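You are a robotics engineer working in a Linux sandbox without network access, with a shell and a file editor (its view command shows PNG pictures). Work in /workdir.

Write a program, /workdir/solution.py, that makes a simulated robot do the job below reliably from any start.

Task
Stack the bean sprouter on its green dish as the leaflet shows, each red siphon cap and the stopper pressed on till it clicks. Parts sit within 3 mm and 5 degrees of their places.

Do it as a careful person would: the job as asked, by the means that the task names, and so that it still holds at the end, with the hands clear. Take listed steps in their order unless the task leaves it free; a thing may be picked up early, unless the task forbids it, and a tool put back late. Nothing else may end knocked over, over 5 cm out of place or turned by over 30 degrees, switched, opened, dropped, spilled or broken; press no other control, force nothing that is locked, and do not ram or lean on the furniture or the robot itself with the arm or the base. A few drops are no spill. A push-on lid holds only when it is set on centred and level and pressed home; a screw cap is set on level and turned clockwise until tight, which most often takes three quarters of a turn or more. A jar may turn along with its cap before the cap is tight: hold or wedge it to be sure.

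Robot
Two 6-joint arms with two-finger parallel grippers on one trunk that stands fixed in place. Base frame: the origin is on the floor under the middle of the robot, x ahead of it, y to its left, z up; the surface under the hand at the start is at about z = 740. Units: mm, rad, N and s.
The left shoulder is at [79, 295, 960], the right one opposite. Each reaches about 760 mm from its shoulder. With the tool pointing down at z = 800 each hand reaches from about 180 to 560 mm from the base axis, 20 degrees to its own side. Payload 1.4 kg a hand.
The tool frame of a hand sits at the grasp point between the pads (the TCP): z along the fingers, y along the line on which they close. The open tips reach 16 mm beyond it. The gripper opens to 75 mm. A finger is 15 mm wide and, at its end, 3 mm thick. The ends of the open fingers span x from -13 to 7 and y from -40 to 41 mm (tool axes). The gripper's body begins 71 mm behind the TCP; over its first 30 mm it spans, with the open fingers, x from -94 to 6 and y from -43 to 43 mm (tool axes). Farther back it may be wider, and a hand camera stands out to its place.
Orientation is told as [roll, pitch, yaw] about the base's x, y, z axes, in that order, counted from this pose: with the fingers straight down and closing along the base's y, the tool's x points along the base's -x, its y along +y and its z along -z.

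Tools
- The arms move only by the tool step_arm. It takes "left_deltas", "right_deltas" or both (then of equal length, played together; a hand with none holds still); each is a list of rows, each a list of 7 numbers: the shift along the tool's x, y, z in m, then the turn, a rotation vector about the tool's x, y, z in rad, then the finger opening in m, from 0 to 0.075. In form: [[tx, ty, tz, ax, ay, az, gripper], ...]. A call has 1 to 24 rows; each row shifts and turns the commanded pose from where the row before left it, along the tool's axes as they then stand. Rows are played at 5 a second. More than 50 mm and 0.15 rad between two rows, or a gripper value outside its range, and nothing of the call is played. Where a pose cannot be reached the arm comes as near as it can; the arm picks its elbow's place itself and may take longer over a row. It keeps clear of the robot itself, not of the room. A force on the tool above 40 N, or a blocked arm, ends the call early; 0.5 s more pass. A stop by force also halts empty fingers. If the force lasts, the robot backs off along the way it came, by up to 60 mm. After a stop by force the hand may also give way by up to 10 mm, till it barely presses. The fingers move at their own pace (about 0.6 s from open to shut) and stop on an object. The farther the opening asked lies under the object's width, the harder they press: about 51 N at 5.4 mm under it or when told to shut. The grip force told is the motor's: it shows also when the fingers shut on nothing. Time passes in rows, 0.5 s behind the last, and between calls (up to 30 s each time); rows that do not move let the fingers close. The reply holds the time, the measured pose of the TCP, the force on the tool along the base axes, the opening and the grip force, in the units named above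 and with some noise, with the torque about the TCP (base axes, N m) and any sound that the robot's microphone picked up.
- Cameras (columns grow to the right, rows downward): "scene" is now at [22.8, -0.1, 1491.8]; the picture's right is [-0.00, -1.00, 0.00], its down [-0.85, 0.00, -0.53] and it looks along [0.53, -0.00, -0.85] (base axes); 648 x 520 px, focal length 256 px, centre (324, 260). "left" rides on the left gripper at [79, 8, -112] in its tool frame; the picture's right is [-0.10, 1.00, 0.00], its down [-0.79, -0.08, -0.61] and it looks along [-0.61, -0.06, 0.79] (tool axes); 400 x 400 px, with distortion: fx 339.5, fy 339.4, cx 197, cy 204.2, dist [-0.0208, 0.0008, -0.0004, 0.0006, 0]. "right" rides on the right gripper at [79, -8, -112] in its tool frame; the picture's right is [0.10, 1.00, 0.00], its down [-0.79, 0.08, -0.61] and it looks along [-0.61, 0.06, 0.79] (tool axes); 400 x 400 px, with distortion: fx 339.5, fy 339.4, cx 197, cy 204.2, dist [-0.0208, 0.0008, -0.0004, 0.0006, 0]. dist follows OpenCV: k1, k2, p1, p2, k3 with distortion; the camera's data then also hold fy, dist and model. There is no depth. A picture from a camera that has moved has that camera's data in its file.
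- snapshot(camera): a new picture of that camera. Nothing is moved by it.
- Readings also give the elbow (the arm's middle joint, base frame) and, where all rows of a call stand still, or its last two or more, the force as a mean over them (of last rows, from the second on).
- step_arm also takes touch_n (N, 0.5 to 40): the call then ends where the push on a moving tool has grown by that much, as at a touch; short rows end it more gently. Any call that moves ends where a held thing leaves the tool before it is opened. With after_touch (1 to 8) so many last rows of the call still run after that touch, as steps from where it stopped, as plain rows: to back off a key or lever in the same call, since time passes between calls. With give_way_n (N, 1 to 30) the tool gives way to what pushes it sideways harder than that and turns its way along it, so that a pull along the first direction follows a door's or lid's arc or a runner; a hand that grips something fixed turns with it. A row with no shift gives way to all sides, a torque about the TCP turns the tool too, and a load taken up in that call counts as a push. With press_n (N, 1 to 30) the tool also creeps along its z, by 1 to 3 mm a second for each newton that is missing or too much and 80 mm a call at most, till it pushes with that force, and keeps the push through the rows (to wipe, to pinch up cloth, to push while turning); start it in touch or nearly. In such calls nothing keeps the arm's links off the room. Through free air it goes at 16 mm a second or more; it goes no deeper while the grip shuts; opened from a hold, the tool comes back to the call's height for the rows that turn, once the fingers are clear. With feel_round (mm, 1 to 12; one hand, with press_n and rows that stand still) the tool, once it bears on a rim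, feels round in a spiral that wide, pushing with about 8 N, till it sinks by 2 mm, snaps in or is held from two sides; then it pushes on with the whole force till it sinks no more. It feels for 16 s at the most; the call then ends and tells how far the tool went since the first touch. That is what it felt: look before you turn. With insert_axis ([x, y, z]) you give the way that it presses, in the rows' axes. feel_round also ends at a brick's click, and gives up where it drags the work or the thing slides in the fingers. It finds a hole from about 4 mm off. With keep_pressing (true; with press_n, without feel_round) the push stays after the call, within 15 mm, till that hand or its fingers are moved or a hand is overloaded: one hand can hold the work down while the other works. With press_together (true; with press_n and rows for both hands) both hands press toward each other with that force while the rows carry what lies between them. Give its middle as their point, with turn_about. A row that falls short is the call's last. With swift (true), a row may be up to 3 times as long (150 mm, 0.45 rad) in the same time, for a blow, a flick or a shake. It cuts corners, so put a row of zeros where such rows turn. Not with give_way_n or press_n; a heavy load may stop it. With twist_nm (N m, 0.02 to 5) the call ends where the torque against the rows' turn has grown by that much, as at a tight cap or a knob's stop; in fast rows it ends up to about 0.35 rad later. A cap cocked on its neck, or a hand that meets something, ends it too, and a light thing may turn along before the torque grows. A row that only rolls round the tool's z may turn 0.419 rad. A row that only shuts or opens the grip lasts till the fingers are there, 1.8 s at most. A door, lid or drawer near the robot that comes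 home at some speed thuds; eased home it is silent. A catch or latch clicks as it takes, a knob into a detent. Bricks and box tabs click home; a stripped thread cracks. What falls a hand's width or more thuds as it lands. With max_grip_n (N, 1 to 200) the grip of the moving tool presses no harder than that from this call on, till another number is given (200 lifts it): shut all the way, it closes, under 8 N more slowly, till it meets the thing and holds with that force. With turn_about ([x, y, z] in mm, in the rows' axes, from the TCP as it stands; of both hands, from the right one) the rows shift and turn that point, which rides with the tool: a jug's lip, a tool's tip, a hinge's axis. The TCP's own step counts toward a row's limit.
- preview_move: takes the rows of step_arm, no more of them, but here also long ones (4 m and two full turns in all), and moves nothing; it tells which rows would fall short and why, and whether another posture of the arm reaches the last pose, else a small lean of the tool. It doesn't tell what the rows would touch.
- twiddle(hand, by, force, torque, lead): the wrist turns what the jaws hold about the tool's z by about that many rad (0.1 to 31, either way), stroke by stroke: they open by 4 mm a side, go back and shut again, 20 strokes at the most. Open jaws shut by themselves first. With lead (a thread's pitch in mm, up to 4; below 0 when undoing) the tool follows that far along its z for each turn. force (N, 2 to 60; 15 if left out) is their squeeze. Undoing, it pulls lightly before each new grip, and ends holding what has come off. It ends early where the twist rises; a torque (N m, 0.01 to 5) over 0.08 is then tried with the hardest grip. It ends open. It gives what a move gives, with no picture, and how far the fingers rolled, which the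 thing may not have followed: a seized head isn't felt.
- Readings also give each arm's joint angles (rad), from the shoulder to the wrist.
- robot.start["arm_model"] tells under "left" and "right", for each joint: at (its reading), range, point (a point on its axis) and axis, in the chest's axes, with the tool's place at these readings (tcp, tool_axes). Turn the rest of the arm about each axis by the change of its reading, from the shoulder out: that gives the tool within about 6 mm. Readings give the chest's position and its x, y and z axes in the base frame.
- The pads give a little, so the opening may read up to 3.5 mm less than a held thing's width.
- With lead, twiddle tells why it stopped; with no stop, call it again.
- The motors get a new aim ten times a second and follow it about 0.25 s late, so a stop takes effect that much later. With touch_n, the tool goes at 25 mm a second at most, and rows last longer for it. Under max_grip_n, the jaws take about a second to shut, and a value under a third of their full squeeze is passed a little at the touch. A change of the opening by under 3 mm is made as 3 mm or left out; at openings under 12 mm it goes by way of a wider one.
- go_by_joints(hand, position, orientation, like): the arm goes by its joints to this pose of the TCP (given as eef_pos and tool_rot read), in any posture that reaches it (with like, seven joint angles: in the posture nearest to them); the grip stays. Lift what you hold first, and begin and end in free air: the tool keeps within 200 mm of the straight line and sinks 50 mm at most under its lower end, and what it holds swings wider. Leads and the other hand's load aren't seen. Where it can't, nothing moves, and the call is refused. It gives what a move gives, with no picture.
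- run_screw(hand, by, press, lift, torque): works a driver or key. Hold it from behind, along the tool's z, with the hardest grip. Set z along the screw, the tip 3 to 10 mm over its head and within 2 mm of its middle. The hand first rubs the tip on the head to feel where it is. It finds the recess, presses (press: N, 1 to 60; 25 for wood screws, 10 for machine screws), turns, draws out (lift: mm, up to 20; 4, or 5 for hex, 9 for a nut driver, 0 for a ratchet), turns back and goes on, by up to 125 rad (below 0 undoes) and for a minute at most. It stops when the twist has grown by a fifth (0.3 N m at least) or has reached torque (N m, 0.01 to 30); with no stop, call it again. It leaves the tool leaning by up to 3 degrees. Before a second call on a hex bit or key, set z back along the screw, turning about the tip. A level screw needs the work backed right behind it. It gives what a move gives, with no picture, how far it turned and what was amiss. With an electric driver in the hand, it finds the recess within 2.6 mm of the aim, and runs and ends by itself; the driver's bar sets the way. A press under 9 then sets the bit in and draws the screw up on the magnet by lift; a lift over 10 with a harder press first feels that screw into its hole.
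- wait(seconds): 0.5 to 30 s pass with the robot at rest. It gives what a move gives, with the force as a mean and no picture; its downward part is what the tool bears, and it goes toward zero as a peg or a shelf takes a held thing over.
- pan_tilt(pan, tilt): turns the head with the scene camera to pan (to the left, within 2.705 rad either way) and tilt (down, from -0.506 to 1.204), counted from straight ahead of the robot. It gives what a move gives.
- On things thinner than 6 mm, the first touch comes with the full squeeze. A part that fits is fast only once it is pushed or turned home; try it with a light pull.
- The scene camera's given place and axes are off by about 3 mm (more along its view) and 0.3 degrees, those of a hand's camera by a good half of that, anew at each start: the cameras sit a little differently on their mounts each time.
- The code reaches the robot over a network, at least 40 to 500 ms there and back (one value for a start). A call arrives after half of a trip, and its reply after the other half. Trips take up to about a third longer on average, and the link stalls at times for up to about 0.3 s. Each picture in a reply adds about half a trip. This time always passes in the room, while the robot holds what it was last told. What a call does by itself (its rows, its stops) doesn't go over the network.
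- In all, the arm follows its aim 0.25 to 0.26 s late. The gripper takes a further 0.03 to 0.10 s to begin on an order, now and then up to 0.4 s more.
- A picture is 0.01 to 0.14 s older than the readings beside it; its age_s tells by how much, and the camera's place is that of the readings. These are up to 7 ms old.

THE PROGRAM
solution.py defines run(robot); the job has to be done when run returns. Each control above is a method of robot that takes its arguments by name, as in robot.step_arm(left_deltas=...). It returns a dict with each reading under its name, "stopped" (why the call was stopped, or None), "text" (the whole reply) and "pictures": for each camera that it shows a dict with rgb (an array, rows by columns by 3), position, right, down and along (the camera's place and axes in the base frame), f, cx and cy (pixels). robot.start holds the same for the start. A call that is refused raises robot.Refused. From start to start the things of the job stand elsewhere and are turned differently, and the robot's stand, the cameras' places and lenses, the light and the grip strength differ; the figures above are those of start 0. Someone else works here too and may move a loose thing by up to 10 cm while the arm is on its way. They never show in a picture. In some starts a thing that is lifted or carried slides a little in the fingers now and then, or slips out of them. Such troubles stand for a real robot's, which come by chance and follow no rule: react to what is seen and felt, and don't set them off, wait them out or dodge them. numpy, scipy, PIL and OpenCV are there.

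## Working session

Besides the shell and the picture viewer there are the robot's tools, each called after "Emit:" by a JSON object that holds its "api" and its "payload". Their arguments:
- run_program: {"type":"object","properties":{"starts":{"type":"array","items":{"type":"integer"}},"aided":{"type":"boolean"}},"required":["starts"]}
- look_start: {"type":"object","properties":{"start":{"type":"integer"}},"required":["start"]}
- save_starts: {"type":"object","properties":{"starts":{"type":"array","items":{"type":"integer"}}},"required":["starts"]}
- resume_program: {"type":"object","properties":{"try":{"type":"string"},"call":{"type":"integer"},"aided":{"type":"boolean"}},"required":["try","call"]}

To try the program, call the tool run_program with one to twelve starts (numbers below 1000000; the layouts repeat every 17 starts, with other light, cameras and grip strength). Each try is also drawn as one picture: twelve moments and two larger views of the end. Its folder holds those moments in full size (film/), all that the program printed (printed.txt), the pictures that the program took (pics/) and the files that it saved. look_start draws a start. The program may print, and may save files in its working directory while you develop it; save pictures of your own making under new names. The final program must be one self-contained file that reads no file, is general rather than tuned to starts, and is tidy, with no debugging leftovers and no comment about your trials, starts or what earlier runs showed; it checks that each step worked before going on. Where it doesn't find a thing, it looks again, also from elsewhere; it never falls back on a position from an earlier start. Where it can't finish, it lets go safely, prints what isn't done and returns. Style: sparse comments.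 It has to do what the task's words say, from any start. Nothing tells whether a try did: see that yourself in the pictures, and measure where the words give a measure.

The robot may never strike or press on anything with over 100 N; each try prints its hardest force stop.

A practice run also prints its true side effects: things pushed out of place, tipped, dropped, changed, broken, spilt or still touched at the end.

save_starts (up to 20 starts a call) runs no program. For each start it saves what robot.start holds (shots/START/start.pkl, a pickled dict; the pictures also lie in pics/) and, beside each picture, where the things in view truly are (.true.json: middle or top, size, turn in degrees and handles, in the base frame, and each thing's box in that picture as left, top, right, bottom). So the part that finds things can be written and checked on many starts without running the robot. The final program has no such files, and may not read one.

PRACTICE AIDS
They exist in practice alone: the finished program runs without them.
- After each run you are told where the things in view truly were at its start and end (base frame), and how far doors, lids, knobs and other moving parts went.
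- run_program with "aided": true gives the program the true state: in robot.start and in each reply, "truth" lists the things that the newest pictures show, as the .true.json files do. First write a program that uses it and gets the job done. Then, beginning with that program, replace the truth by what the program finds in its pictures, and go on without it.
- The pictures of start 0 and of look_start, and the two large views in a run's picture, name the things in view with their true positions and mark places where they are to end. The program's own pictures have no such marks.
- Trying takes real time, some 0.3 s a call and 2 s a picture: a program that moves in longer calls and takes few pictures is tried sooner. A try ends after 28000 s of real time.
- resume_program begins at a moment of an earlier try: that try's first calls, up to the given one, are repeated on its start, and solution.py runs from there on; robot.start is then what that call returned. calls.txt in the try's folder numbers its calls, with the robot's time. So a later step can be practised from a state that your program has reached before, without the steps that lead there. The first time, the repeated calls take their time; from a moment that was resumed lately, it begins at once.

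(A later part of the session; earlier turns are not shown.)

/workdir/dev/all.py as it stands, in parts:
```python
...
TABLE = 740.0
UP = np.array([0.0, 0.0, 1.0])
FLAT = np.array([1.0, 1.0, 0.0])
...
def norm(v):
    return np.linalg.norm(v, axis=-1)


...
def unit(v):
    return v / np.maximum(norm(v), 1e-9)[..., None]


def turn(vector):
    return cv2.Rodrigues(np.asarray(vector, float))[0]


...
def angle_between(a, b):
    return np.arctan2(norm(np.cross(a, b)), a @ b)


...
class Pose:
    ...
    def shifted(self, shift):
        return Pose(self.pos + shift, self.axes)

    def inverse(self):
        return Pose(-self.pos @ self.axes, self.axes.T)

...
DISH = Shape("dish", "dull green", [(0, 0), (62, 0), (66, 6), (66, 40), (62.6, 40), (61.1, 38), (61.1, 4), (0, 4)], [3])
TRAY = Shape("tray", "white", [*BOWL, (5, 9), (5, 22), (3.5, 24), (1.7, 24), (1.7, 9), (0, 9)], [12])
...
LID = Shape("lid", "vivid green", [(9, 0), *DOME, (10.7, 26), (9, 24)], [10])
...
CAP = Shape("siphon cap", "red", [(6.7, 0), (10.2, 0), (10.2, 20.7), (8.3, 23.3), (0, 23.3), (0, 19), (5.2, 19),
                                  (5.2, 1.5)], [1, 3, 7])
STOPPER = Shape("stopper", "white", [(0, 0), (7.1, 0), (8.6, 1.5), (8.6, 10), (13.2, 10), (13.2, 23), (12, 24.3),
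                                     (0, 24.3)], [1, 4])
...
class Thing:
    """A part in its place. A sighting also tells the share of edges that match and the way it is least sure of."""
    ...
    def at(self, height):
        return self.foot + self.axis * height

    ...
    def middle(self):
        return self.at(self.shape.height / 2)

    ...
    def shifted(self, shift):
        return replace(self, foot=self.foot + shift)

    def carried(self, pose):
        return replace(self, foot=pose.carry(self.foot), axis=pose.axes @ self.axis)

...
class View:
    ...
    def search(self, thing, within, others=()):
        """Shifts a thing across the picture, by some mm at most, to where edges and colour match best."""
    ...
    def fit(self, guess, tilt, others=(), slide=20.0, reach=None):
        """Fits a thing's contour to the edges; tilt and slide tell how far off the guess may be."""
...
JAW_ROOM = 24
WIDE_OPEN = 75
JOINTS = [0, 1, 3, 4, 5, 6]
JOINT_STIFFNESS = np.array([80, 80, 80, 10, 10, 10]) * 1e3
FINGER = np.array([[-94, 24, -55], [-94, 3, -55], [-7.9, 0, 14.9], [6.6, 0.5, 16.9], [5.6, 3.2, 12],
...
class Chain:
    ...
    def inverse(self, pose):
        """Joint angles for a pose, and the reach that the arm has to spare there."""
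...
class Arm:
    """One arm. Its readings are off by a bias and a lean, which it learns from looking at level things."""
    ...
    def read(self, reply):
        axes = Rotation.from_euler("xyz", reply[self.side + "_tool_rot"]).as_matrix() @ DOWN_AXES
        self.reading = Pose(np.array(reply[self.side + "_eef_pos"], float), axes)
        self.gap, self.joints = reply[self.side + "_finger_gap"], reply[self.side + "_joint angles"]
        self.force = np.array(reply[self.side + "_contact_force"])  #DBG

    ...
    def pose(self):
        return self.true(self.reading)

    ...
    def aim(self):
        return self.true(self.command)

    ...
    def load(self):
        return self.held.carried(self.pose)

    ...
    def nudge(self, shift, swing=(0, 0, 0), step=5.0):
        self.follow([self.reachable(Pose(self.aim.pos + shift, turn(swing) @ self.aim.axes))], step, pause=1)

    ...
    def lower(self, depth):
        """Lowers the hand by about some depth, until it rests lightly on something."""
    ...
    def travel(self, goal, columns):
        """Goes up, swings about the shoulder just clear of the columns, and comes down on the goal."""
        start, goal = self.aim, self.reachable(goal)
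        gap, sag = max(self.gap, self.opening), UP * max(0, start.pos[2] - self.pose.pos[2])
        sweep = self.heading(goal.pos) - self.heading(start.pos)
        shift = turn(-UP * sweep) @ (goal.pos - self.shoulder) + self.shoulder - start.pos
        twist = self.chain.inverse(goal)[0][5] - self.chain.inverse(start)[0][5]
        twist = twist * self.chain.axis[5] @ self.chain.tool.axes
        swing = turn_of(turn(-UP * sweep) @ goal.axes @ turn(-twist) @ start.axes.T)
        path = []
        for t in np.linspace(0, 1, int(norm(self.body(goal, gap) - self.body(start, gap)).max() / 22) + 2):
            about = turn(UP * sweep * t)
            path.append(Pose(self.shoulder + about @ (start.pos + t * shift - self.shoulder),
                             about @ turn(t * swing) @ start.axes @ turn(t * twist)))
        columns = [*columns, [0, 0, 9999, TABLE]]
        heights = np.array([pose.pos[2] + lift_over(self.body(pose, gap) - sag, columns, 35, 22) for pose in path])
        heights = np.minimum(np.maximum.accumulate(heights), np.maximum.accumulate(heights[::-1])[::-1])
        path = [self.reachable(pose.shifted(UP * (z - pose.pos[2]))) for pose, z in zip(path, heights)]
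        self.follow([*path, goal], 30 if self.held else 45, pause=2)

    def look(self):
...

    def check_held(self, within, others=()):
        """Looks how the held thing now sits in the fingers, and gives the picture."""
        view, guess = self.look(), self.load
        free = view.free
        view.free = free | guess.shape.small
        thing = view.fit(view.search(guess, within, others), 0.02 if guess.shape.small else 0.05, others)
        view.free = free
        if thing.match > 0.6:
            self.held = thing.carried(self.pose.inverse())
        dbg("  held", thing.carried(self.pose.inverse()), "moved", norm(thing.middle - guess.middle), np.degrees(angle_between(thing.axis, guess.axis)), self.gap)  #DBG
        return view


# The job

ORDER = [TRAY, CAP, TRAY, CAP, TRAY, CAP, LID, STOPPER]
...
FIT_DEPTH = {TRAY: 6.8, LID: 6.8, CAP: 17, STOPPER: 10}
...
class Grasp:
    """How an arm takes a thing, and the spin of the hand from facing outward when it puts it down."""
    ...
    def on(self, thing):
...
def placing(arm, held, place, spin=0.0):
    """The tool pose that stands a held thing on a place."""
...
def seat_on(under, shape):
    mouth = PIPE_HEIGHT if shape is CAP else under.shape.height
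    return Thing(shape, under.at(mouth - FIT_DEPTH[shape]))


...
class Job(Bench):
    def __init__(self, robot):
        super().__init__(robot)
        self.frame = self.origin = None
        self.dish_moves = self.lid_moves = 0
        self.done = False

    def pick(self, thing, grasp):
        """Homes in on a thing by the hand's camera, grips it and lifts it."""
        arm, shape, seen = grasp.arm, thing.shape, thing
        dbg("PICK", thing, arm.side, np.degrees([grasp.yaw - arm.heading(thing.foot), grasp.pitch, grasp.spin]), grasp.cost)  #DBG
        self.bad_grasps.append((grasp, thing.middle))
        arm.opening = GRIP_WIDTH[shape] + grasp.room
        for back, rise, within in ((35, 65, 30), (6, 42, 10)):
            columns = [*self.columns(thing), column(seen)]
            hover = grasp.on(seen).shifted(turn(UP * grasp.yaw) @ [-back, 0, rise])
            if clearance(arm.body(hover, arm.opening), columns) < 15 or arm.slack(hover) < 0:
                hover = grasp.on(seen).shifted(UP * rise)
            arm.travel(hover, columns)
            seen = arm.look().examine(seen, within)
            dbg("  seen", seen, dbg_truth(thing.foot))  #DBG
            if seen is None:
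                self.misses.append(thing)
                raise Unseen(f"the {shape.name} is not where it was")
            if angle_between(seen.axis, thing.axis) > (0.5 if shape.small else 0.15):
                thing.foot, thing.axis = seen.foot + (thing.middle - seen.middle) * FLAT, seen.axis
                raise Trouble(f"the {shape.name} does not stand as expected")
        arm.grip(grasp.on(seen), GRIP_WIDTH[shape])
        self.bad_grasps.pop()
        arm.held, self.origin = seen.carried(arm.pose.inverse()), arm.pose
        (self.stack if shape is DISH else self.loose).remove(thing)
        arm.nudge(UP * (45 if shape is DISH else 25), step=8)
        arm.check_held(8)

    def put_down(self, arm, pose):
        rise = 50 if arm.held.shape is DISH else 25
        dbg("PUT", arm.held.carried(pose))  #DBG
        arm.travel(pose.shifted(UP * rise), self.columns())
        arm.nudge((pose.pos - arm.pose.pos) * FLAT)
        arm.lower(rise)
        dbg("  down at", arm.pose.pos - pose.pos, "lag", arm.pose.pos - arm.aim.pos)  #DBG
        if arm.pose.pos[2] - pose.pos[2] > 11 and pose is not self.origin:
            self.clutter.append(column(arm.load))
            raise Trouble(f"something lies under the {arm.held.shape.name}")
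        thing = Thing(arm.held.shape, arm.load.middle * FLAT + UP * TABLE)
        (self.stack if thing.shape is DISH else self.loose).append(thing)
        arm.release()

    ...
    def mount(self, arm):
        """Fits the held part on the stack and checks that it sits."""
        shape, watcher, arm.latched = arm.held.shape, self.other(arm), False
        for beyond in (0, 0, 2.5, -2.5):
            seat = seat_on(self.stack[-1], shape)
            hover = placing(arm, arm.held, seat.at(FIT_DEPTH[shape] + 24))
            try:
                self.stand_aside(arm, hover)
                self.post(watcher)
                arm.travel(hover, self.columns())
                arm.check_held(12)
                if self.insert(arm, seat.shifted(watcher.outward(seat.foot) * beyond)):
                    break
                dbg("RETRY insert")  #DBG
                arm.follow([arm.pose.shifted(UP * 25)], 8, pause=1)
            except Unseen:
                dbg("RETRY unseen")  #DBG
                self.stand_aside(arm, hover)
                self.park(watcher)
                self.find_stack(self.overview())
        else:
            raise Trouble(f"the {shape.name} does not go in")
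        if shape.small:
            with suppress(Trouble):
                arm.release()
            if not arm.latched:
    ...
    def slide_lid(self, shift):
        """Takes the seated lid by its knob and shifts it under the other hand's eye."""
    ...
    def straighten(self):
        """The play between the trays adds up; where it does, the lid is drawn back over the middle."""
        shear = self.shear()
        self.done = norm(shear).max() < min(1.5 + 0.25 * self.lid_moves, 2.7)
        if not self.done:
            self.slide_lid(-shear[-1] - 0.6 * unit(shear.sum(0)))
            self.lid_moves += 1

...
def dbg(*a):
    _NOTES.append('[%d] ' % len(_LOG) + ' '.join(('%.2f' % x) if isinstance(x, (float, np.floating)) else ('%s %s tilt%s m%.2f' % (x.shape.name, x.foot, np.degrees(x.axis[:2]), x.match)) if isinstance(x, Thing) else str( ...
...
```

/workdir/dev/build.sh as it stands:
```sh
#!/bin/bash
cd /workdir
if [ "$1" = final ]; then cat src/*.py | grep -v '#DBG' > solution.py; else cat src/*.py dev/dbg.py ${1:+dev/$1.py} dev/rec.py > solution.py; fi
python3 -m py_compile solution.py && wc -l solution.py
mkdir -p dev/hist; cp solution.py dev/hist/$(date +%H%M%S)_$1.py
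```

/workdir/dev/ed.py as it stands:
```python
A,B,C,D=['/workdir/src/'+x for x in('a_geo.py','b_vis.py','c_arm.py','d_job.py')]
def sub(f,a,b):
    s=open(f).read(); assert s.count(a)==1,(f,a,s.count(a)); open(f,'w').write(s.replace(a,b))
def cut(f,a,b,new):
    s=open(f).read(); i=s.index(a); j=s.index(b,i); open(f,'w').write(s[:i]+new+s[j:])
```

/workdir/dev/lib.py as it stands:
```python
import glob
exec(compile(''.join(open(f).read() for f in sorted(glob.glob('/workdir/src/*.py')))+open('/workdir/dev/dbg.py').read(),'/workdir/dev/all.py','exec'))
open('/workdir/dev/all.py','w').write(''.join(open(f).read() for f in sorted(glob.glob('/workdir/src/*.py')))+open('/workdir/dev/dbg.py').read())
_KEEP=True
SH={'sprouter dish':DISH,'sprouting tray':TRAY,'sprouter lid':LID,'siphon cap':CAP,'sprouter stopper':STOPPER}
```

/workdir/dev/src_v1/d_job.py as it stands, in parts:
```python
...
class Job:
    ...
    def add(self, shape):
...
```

```bash
cd /workdir/dev && cat > t54.py <<'E'
"""collects in-hand pictures whose fit was poor, with the last good estimate"""
from lib import *
import glob,re,pickle,json
S={'tray':TRAY,'dish':DISH,'lid':LID,'siphon':CAP,'stopper':STOPPER}
out=[]
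def parse(m):
    t=np.radians([float(x) for x in m[4].split()])
    return Thing(S[m[2]],np.array([float(x) for x in m[3].split()]),np.array([*t,-np.sqrt(max(0,1-t@t))]),float(m[5]))
for d in sorted(glob.glob('/workdir/runs/0[234]*')+glob.glob('/workdir/runs/01[89]*')):
    try: N=open(d+'/notes.txt').read().split('\n')
    except: continue
    log=None;prev=None;n=0
    for l in N:
        if 'PICK' in l:
            prev=None;n=0
            g=re.search(r'(left|right) \[(.*?)\]',l); pitch=np.radians(float(g[2].split()[1])); sign=1 if g[1]=='left' else -1
        m=re.match(r'\[(\d+)\]\s+held (\w+)[ a-z]*\[(.*?)\] tilt\[(.*?)\] m(\d\.\d+) moved ([\d.]+) ([\d.]+) ([\d.]+)',l)
        if not m: continue
        t=parse(m)
        if prev is None:
            class A: pass
            A.sign=sign; b=Thing(t.shape,np.zeros(3)); prev=b.carried(Grasp(A,0,pitch,0).on(b).inverse())
        if (t.match<0.72 or float(m[6])>7) and n<3:
            n+=1
            if log is None: st,log=pickle.load(open(d+'/log.pkl','rb'))
            name,kw,r=log[int(m[1])-1]; s0={k:v for k,v in st.items() if k!='pictures'}; s0['pictures']={k:{a:b for a,b in p.items() if a!='rgb'} for k,p in st['pictures'].items()}
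            out.append((d[14:]+':'+m[1],s0,kw['camera'],r['pictures'][kw['camera']],float(m[8]),m[2],prev.foot,prev.axis,t.match))
        if t.match>0.6: prev=t
d='/workdir/runs/040_start200009/pics/'
for k in (217,228,238,246):
    j=json.load(open(d+'%d_left.json'%k)); j['rgb']=cv2.imread(d+'%d_left.png'%k)[...,::-1].copy()
    class A: sign=1
    b=Thing(TRAY,np.zeros(3)); prev=b.carried(Grasp(A,0,0.52,0).on(b).inverse())
    out.append(('fail:%d'%k,out[-1][1],'left',j,2.6,'tray',prev.foot,prev.axis,0))
pickle.dump(out,open('held.pkl','wb')); print(len(out))
E
python3 t54.py; cat > t55.py <<'E'
from lib import *
import pickle,sys
np.set_printoptions(suppress=True,precision=0,linewidth=200)
S={'tray':TRAY,'dish':DISH,'lid':LID,'siphon':CAP,'stopper':STOPPER}
for name,st,side,pic,gap,sh,foot,axis,m0 in pickle.load(open('held.pkl','rb')):
    class R:
        start=st
        snapshot=staticmethod(lambda camera:{'pictures':{side:pic}})
    arm=Arm(R,side); arm.gap=gap; arm.held=Thing(S[sh],foot,axis)
    view=arm.look(); guess=arm.load; view.free=view.free|guess.shape.small
    best=None
    for dz in (0,8,16,24):
        for a in (-0.2,0,0.2):
            rot=turn(arm.pose.axes[:,1]*a); g=guess.carried(Pose(arm.pose.pos-rot@arm.pose.pos-UP*dz,rot))
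            t=view.fit(view.search(g,10),0.1)
            if best is None or t.match>best[0].match+0.02: best=t,dz,a
    t=best[0]; h=t.carried(arm.pose.inverse())
    if norm(t.middle-guess.middle)>9 or t.match<0.6 or t.match>m0+0.12:
        print(name,sh,'g%.1f'%gap,'%.2f->%.2f'%(m0,t.match),best[1:],'world',t.middle-guess.middle,'tool',h.middle-arm.held.middle,'rot',np.degrees(np.cross(arm.held.axis,h.axis)))
E
python3 t55.py
```

```text
145
020_start57:249 siphon g19.2 0.70->0.83 (0, 0.2) world [ 1. -2.  3.] tool [-3. -2. -2.] rot [-0.  3.  0.]
020_start67:83 tray g3.1 0.96->0.96 (16, 0) world [  2.   1. -19.] tool [ 1.  2. 19.] rot [-0. -0.  0.]
021_start69:61 tray g3.6 0.51->0.89 (8, 0) world [ 7. -5.  4.] tool [-9. -1. -1.] rot [ 2.  2. -1.]
021_start69:67 tray g3.6 0.89->0.90 (0, 0) world [ 7. -5.  3.] tool [-9. -1. -1.] rot [ 2.  2. -1.]
021_start69:188 tray g3.6 0.94->0.81 (8, 0) world [ 9. -3.  0.] tool [-9. -2.  2.] rot [ 2. -0. -1.]
021_start70:468 stopper g24.4 0.57->0.60 (0, 0) world [-0.  0.  0.] tool [ 0. -0. -0.] rot [-1. -0.  0.]
021_start70:524 stopper g24.4 0.57->0.60 (0, 0) world [0. 0. 0.] tool [-0.  0. -0.] rot [-1. -1.  0.]
021_start70:633 stopper g24.4 0.57->0.58 (0, -0.2) world [ 1. -1.  0.] tool [-2. -0.  0.] rot [ -1. -12.   0.]
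021_start70:677 stopper g24.4 0.59->0.59 (0, 0) world [0. 0. 0.] tool [-0.  0. -0.] rot [-1.  0.  0.]
021_start70:776 stopper g24.0 0.60->0.58 (0, -0.2) world [ 0. -0.  2.] tool [-1. -0. -1.] rot [ -1. -14.   0.]
021_start70:777 stopper g24.0 0.59->0.60 (16, -0.2) world [ 0. -1.  1.] tool [-1. -0. -1.] rot [ -1. -13.   0.]
021_start70:822 stopper g23.8 0.57->0.56 (0, 0) world [ 0. -0. -0.] tool [ 0. -0.  0.] rot [-0. -1.  0.]
021_start70:823 stopper g23.8 0.53->0.55 (0, -0.2) world [ 1. -1.  1.] tool [-1. -0. -0.] rot [ -3. -13.   1.]
021_start70:867 stopper g23.8 0.57->0.59 (8, -0.2) world [ 1. -5. -1.] tool [-3. -3.  2.] rot [ -3. -11.   1.]
021_start70:868 stopper g23.8 0.56->0.58 (0, -0.2) world [-2. -3.  2.] tool [-1. -3. -2.] rot [ -2. -14.   1.]
021_start70:912 stopper g23.8 0.53->0.57 (0, -0.2) world [ 2. -2. -2.] tool [-2. -0.  3.] rot [ -3. -11.   1.]
021_start70:913 stopper g23.8 0.54->0.59 (0, -0.2) world [ 2. -2. -1.] tool [-2. -0.  2.] rot [ -2. -11.   1.]
021_start70:962 stopper g23.8 0.56->0.57 (0, 0) world [ 0.  0. -0.] tool [0. 0. 0.] rot [-1.  0.  0.]
021_start70:963 stopper g23.8 0.59->0.58 (0, 0) world [-0.  0.  0.] tool [ 0.  0. -0.] rot [-0.  0.  0.]
023_start81:76 siphon g20.1 0.54->0.45 (0, -0.2) world [-2.  3.  9.] tool [-8. -1. -4.] rot [ -0. -13.   0.]
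024_start89:27 siphon g19.9 0.70->0.89 (0, 0.2) world [ 5. -3. -3.] tool [-5. -1.  3.] rot [2. 6. 0.]
024_start89:122 tray g4.2 0.29->0.41 (24, 0) world [  2.   3. -28.] tool [ 6.  3. 28.] rot [ 0.  3. -0.]
024_start89:127 tray g4.2 0.90->0.54 (16, 0) world [  4.  -2. -31.] tool [ 5. -1. 31.] rot [ 3.  3. -1.]
024_start92:76 dish g3.9 0.70->0.77 (8, 0.2) world [  7.   2. -20.] tool [ 2.  2. 21.] rot [ 5.  9. -3.]
025_start99:210 tray g3.2 0.95->0.95 (0, 0) world [ -1.  -2. -11.] tool [ 4. -2. 10.] rot [ 0. -1. -0.]
027_start104:502 stopper g23.9 0.45->0.58 (0, 0) world [-5. -2.  8.] tool [ 3. -0. -9.] rot [ 3.  6. -1.]
027_start104:508 stopper g23.9 0.44->0.58 (8, 0.2) world [-5. -5.  8.] tool [  4.  -0. -10.] rot [ 4.  8. -1.]
027_start104:509 stopper g23.9 0.44->0.57 (0, 0.2) world [-5. -5.  9.] tool [  4.  -0. -10.] rot [ 4.  9. -1.]
027_start104:580 stopper g23.9 0.50->0.59 (0, 0) world [-2. -1.  5.] tool [ 1. -0. -5.] rot [ 3.  7. -1.]
027_start104:586 stopper g23.9 0.44->0.53 (0, -0.2) world [ 3.  1. -4.] tool [-2. -1.  4.] rot [  5. -16.  -2.]
027_start104:587 stopper g23.9 0.45->0.55 (0, -0.2) world [ 2.  1. -3.] tool [-2. -1.  4.] rot [  5. -16.  -2.]
027_start104:635 stopper g23.9 0.48->0.60 (0, 0.2) world [-3. -1.  5.] tool [ 2. -0. -6.] rot [ 3.  9. -1.]
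027_start104:641 stopper g23.9 0.49->0.56 (0, 0) world [-3. -3.  5.] tool [ 2. -0. -6.] rot [ 3.  5. -1.]
027_start104:642 stopper g23.9 0.45->0.55 (0, 0.2) world [-3. -3.  5.] tool [ 2. -0. -6.] rot [ 3. 10. -1.]
027_start104:760 stopper g23.9 0.49->0.59 (8, 0.2) world [-2. -1.  5.] tool [ 1. -0. -6.] rot [ 4.  9. -1.]
027_start104:766 stopper g23.9 0.50->0.58 (8, -0.2) world [  7.   6. -10.] tool [-6. -0. 12.] rot [  9. -15.  -3.]
027_start104:767 stopper g23.9 0.50->0.58 (8, -0.2) world [  7.   6. -10.] tool [-6. -0. 12.] rot [  9. -15.  -3.]
027_start104:816 stopper g26.9 0.49->0.65 (0, -0.2) world [-2. -1.  3.] tool [ 1. -1. -3.] rot [  2. -15.  -1.]
027_start104:822 stopper g26.7 0.50->0.63 (0, -0.2) world [-1. -3.  3.] tool [ 1. -1. -4.] rot [  2. -16.  -1.]
027_start104:823 stopper g26.7 0.38->0.65 (0, -0.2) world [-1. -3.  3.] tool [ 1. -1. -4.] rot [  2. -16.  -1.]
027_start106:320 tray g4.3 0.70->0.70 (0, 0) world [-10.   5.   2.] tool [ 7.  2. -8.] rot [-0. -0.  0.]
028_start104:438 stopper g24.1 0.59->0.57 (0, -0.2) world [5. 5. 9.] tool [-8.  0. -8.] rot [ -1. -10.   0.]
028_start104:493 stopper g24.1 0.70->0.50 (0, -0.2) world [4. 1. 2.] tool [-4. -0. -2.] rot [  1. -10.  -0.]
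028_start106:324 tray g4.0 0.65->0.70 (8, 0) world [-8.  5.  2.] tool [ 6.  2. -7.] rot [-0. -0.  0.]
029_start117:363 lid g22.8 0.35->0.87 (0, -0.2) world [ -1.   1. -19.] tool [ 6.  0. 18.] rot [ 0. -1. -0.]
030_start123:112 tray g4.2 0.88->0.88 (0, -0.2) world [ 9. -0.  2.] tool [-9. -0.  0.] rot [ 2. -1. -1.]
030_start123:286 tray g4.2 0.67->0.68 (0, 0) world [-7.  3.  8.] tool [  2.   1. -11.] rot [-1.  0.  1.]
030_start125:124 tray g2.8 0.35->0.91 (8, 0) world [ -4.  -0. -16.] tool [ 7.  0. 15.] rot [-0. -1.  0.]
030_start125:130 tray g2.7 0.21->0.64 (16, 0) world [ -3.   2. -18.] tool [ 8.  1. 17.] rot [ 2.  1. -0.]
030_start125:132 tray g2.7 0.51->0.68 (24, 0) world [  0.   0. -23.] tool [ 6.  1. 22.] rot [-0. -2.  0.]
030_start127:130 tray g3.7 0.84->0.95 (8, 0) world [-1.  0. -9.] tool [ 4. -0.  8.] rot [-0. -1.  0.]
031_start131:37 dish g4.7 0.63->0.82 (8, 0) world [ 3.  1. -4.] tool [-0.  1.  5.] rot [ 1. -2. -0.]
031_start131:85 dish g4.7 0.57->0.83 (8, 0) world [ 2. -3.  0.] tool [-2. -2.  1.] rot [ 1. -1. -1.]
031_start137:38 dish g4.4 0.31->0.74 (8, 0.2) world [-0. -1.  2.] tool [-1. -1. -2.] rot [-0. 10.  0.]
031_start143:33 dish g4.6 0.71->0.73 (0, 0.2) world [  1.  -3. -15.] tool [ 7. -4. 13.] rot [-4.  9.  3.]
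036_start148:77 tray g3.5 0.95->0.95 (8, 0) world [ 8. -2.  4.] tool [-9. -0. -1.] rot [ 2.  1. -0.]
036_start150:266 tray g3.2 0.70->0.87 (8, 0) world [-6. -2.  3.] tool [ 4. -2. -6.] rot [-1. -0.  1.]
036_start151:107 dish g2.5 0.40->0.48 (8, 0) world [  4.  -2. -25.] tool [ 2. -3. 26.] rot [ 1. -3. -0.]
036_start154:55 tray g2.7 0.90->0.89 (0, 0) world [-0. -0. -9.] tool [ 3. -0.  9.] rot [-1.  2.  0.]
041_start200009:260 tray g3.5 0.38->0.58 (8, 0) world [-2.  0.  1.] tool [ 0.  1. -1.] rot [-0. -2.  0.]
041_start200009:262 tray g3.5 0.37->0.57 (0, 0) world [-2.  0.  1.] tool [ 0.  1. -2.] rot [-0. -2.  0.]
041_start200009:337 lid g31.6 0.47->0.86 (8, 0) world [-4. -1.  1.] tool [ 2.  0. -4.] rot [-0. -0.  0.]
041_start200009:343 lid g31.6 0.55->0.76 (0, 0) world [-4. -2.  2.] tool [ 3.  0. -3.] rot [-0. -0.  0.]
fail:217 tray g2.6 0.00->0.91 (8, 0) world [  0.   5. -23.] tool [14.  2. 18.] rot [-4. -2.  2.]
fail:228 tray g2.6 0.00->0.88 (8, 0) world [ -0.   5. -22.] tool [14.  2. 18.] rot [-3. -2.  2.]
fail:238 tray g2.6 0.00->0.85 (16, 0) world [  3.   4. -25.] tool [14.  2. 21.] rot [-4. -3.  2.]
fail:246 tray g2.6 0.00->0.89 (16, 0) world [  1.   3. -25.] tool [14.  2. 20.] rot [-3. -3.  2.]
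```

```bash
cd /workdir && PYTHONPATH=dev python3 - <<'E'
from ed import *
s=open(C).read()
i=s.index('    def check_held(')
s=s[:i]+'''    def check_held(self, within, others=()):
        """Looks how the held thing now sits in the fingers, even if it has slid far down, and gives the picture."""
        view, guess = self.look(), self.load
        whole, tilt, bar = copy(view), 0.02 if guess.shape.small else 0.05, 0.6
        whole.free = view.free | guess.shape.small
        for drop in (0, 6) if guess.shape.small else (0, 8, 16, 24):
            thing = whole.fit(whole.search(guess.shifted(-UP * drop), within, others), tilt, others)
            dbg("  held", thing.carried(self.pose.inverse()), "moved", norm(thing.middle - guess.middle), np.degrees(angle_between(thing.axis, guess.axis)), self.gap, drop, thing.match > bar)  #DBG
            if thing.match > bar:
                self.held = thing.carried(self.pose.inverse())
            bar = max(bar, thing.match + 0.12)
            if bar > 0.9:
                break
        return view
'''
open(C,'w').write(s)
sub(C,'''WIDE_OPEN = 75
''','''WIDE_OPEN = 75
SLIDE_ROOM = 20
''')
sub(C,'''        columns = [*columns, [0, 0, 9999, TABLE]]
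''','''        slide = SLIDE_ROOM if self.held and not self.held.shape.small else 0
        columns = [*(np.add(c, [0, 0, 0, slide]) for c in columns), [0, 0, 9999, TABLE]]
''')
sub(D,'''        rise = 50 if arm.held.shape is DISH else 25
''','''        rise, goal = 50 if arm.held.shape is DISH else 25, arm.held.carried(pose)
''')
sub(D,'''        arm.nudge((pose.pos - arm.pose.pos) * FLAT)
        arm.lower(rise)
        dbg("  down at", arm.pose.pos - pose.pos, "lag", arm.pose.pos - arm.aim.pos)  #DBG
        if arm.pose.pos[2] - pose.pos[2] > 11 and pose is not self.origin:
''','''        arm.check_held(8)
        end = pose.pos + goal.middle - arm.held.carried(pose).middle
        arm.nudge((end - arm.pose.pos) * FLAT)
        arm.lower(arm.aim.pos[2] - end[2])
        dbg("  down at", arm.pose.pos - end, "lag", arm.pose.pos - arm.aim.pos)  #DBG
        if arm.pose.pos[2] - end[2] > 11 and pose is not self.origin:
''')
sub(D,'''        for beyond in (0, 0, 2.5, -2.5):
            seat = seat_on(self.stack[-1], shape)
            hover = placing(arm, arm.held, seat.at(FIT_DEPTH[shape] + 24))
''','''        for retry, beyond in enumerate((0, 0, 2.5, -2.5)):
            seat = seat_on(self.stack[-1], shape)
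            hover = placing(arm, arm.held, seat.at(FIT_DEPTH[shape] + (24 if shape.small else 32)))
''')
sub(D,'''                dbg("RETRY unseen")  #DBG
''','''                if retry:
                    raise
                dbg("RETRY unseen")  #DBG
''')
E
cd dev && cat > t56.py <<'E'
from lib import *
import lib,pickle,sys
np.set_printoptions(suppress=True,precision=0,linewidth=200)
S={'tray':TRAY,'dish':DISH,'lid':LID,'siphon':CAP,'stopper':STOPPER}
for name,st,side,pic,gap,sh,foot,axis,m0 in pickle.load(open('held.pkl','rb')):
    class R:
        start=st
        snapshot=staticmethod(lambda camera:{'pictures':{side:pic}})
    o=[]
    for w in (6,8,12):
        arm=Arm(R,side); arm.gap=gap; arm.held=g=Thing(S[sh],foot,axis)
        arm.check_held(w); o.append((arm.held.match,arm.load.middle-g.carried(arm.pose).middle))
    if max(norm(d) for m,d in o)>11.5 or m0<0.6 and sh!='stopper': print(name,sh,m0,*['%.2f %s'%x for x in o])
E
python3 t56.py; cat > t57.py <<'E'
import glob,pickle,numpy as np,re
np.set_printoptions(suppress=True,precision=2)
X=[];Y=[]
for d in sorted(glob.glob('/workdir/runs/0[234]*')+glob.glob('/workdir/runs/01[89]*')):
    try: L=[l for l in open(d+'/notes.txt') if 'SHEAR' in l]
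    except: continue
    if not L: continue
    k=int(L[0][1:L[0].index(']')]); s=np.array([float(x) for x in re.search(r'SHEAR \[(.*?)\]',L[0])[1].split()])
    st,log=pickle.load(open(d+'/log.pkl','rb'))
    ts=sorted([t for t in log[k-1][2]['truth'] if t['name'].startswith('sprout') and 'stopper' not in t['name']],key=lambda t:t['centre'][2])
    if len(ts)==5: X.append(s); Y.append(np.array(ts[1]['centre'][:2])-ts[0]['centre'][:2])
X=np.array(X);Y=np.array(Y);n=np.linalg.norm(X,axis=1)[:,None]
print(len(X),'rms t1',np.sqrt((Y**2).mean(0)))
for name,P in (('0.3x',0.3*X),('0.9 unit',0.9*X/n),('sat',X/np.maximum(n,2))): print(name,np.sqrt(((Y-P)**2).mean(0)),(Y-P).mean(0),np.sort(np.linalg.norm(Y-P,axis=1))[-3:])
E
python3 t57.py
```

```text
020_start67:83 tray 0.96 0.96 [  2.   1. -19.] 0.96 [  2.   1. -19.] 0.96 [  2.   1. -19.]
021_start69:61 tray 0.51 0.72 [ 6. -4.  4.] 0.78 [ 6. -4.  5.] 0.90 [ 6. -4.  6.]
023_start81:76 siphon 0.54 0.00 [0. 0. 0.] 0.00 [0. 0. 0.] 0.00 [0. 0. 0.]
024_start89:122 tray 0.29 0.00 [0. 0. 0.] 0.00 [0. 0. 0.] 0.91 [ 7. -0.  5.]
027_start107:328 siphon 0.86 0.70 [ 9. -9. -1.] 0.70 [ 9. -9. -1.] 0.70 [ 9. -9. -1.]
029_start117:363 lid 0.35 0.88 [ -1.   1. -19.] 0.88 [ -1.   1. -19.] 0.88 [ -1.   1. -19.]
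030_start125:124 tray 0.35 0.90 [ -4.  -0. -16.] 0.91 [ -4.  -0. -16.] 0.91 [ -4.  -0. -16.]
030_start125:130 tray 0.21 0.65 [ -2.   2. -19.] 0.64 [ -2.   2. -19.] 0.60 [ -6.   4. -17.]
030_start125:132 tray 0.51 0.65 [ -3.   2. -18.] 0.64 [ -2.   2. -19.] 0.60 [ -5.   4. -17.]
031_start131:85 dish 0.57 0.89 [ 1. -0.  1.] 0.89 [ 1. -0.  1.] 0.83 [ 2. -3.  0.]
031_start137:38 dish 0.31 0.00 [0. 0. 0.] 0.00 [0. 0. 0.] 0.00 [0. 0. 0.]
036_start151:107 dish 0.4 0.00 [0. 0. 0.] 0.00 [0. 0. 0.] 0.00 [0. 0. 0.]
041_start200009:255 tray 0.58 0.00 [0. 0. 0.] 0.00 [0. 0. 0.] 0.00 [0. 0. 0.]
041_start200009:260 tray 0.38 0.00 [0. 0. 0.] 0.00 [0. 0. 0.] 0.00 [0. 0. 0.]
041_start200009:262 tray 0.37 0.00 [0. 0. 0.] 0.00 [0. 0. 0.] 0.00 [0. 0. 0.]
041_start200009:337 lid 0.47 0.86 [-4. -1.  1.] 0.86 [-4. -1.  1.] 0.86 [-4. -1.  1.]
041_start200009:343 lid 0.55 0.77 [-4. -2.  2.] 0.77 [-4. -2.  2.] 0.77 [-4. -2.  2.]
fail:217 tray 0 0.82 [  2.   4. -25.] 0.82 [  2.   4. -25.] 0.82 [  2.   4. -25.]
fail:228 tray 0 0.85 [  2.   4. -24.] 0.85 [  2.   4. -24.] 0.86 [  2.   4. -24.]
fail:238 tray 0 0.86 [  3.   4. -25.] 0.86 [  3.   4. -25.] 0.85 [  3.   3. -25.]
fail:246 tray 0 0.90 [  1.   3. -25.] 0.89 [  1.   3. -25.] 0.89 [  1.   3. -25.]
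84 rms t1 [0.99 0.66]
0.3x [0.58 0.65] [-0.16  0.19] [1.57 1.75 1.75]
0.9 unit [0.54 0.65] [-0.12  0.18] [1.57 1.69 1.75]
sat [0.53 0.67] [-0.07  0.19] [1.59 1.75 1.78]
```

```bash
cd /workdir && PYTHONPATH=dev python3 - <<'E'
from ed import *
s=open(D).read(); s=s.replace('arm.check_held(8)','arm.check_held(12)'); open(D,'w').write(s)
sub(D,'''        """The play between the trays adds up; where it does, the lid is drawn back over the middle."""
        shear = self.shear()
        self.done = norm(shear).max() < min(1.5 + 0.25 * self.lid_moves, 2.7)
        if not self.done:
            self.slide_lid(-shear[-1] - 0.6 * unit(shear.sum(0)))
''','''        """The play of all levels adds up one way; where it does, the lid is drawn back over the dish."""
        shear = self.shear()
        if not self.lid_moves:
            self.lowest_play = shear[-1] / max(norm(shear[-1]), 2)
        off = shear + self.lowest_play
        self.done = norm(off[2:]).max() < min(1.6 + 0.15 * self.lid_moves, 2.7)
        if not self.done:
            self.slide_lid(-off[-1] - 0.4 * unit(off.sum(0)))
''')
sub(D,'self.frame = self.origin = None','self.frame = self.origin = self.lowest_play = None')
E
dev/build.sh; python3 - <<'E'
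import cv2,numpy as np,glob
d='/workdir/runs/040_start200001/pics/'
fs=sorted(glob.glob(d+'*.png'),key=lambda f:int(f.split('/')[-1].split('_')[0]))[6:21]
a=[]
for f in fs:
    im=cv2.imread(f)
    im=im[150:400,200:450] if 'scene' in f else im[0:300,50:350]
    im=cv2.resize(im,(230,230),interpolation=cv2.INTER_AREA); cv2.putText(im,f.split('/')[-1][:-4],(3,14),0,.5,(0,255,255)); a.append(im)
cv2.imwrite('/workdir/m0.png',np.vstack([np.hstack(a[i:i+5]) for i in (0,5,10)]))
E
```

```text
1446 solution.py
```

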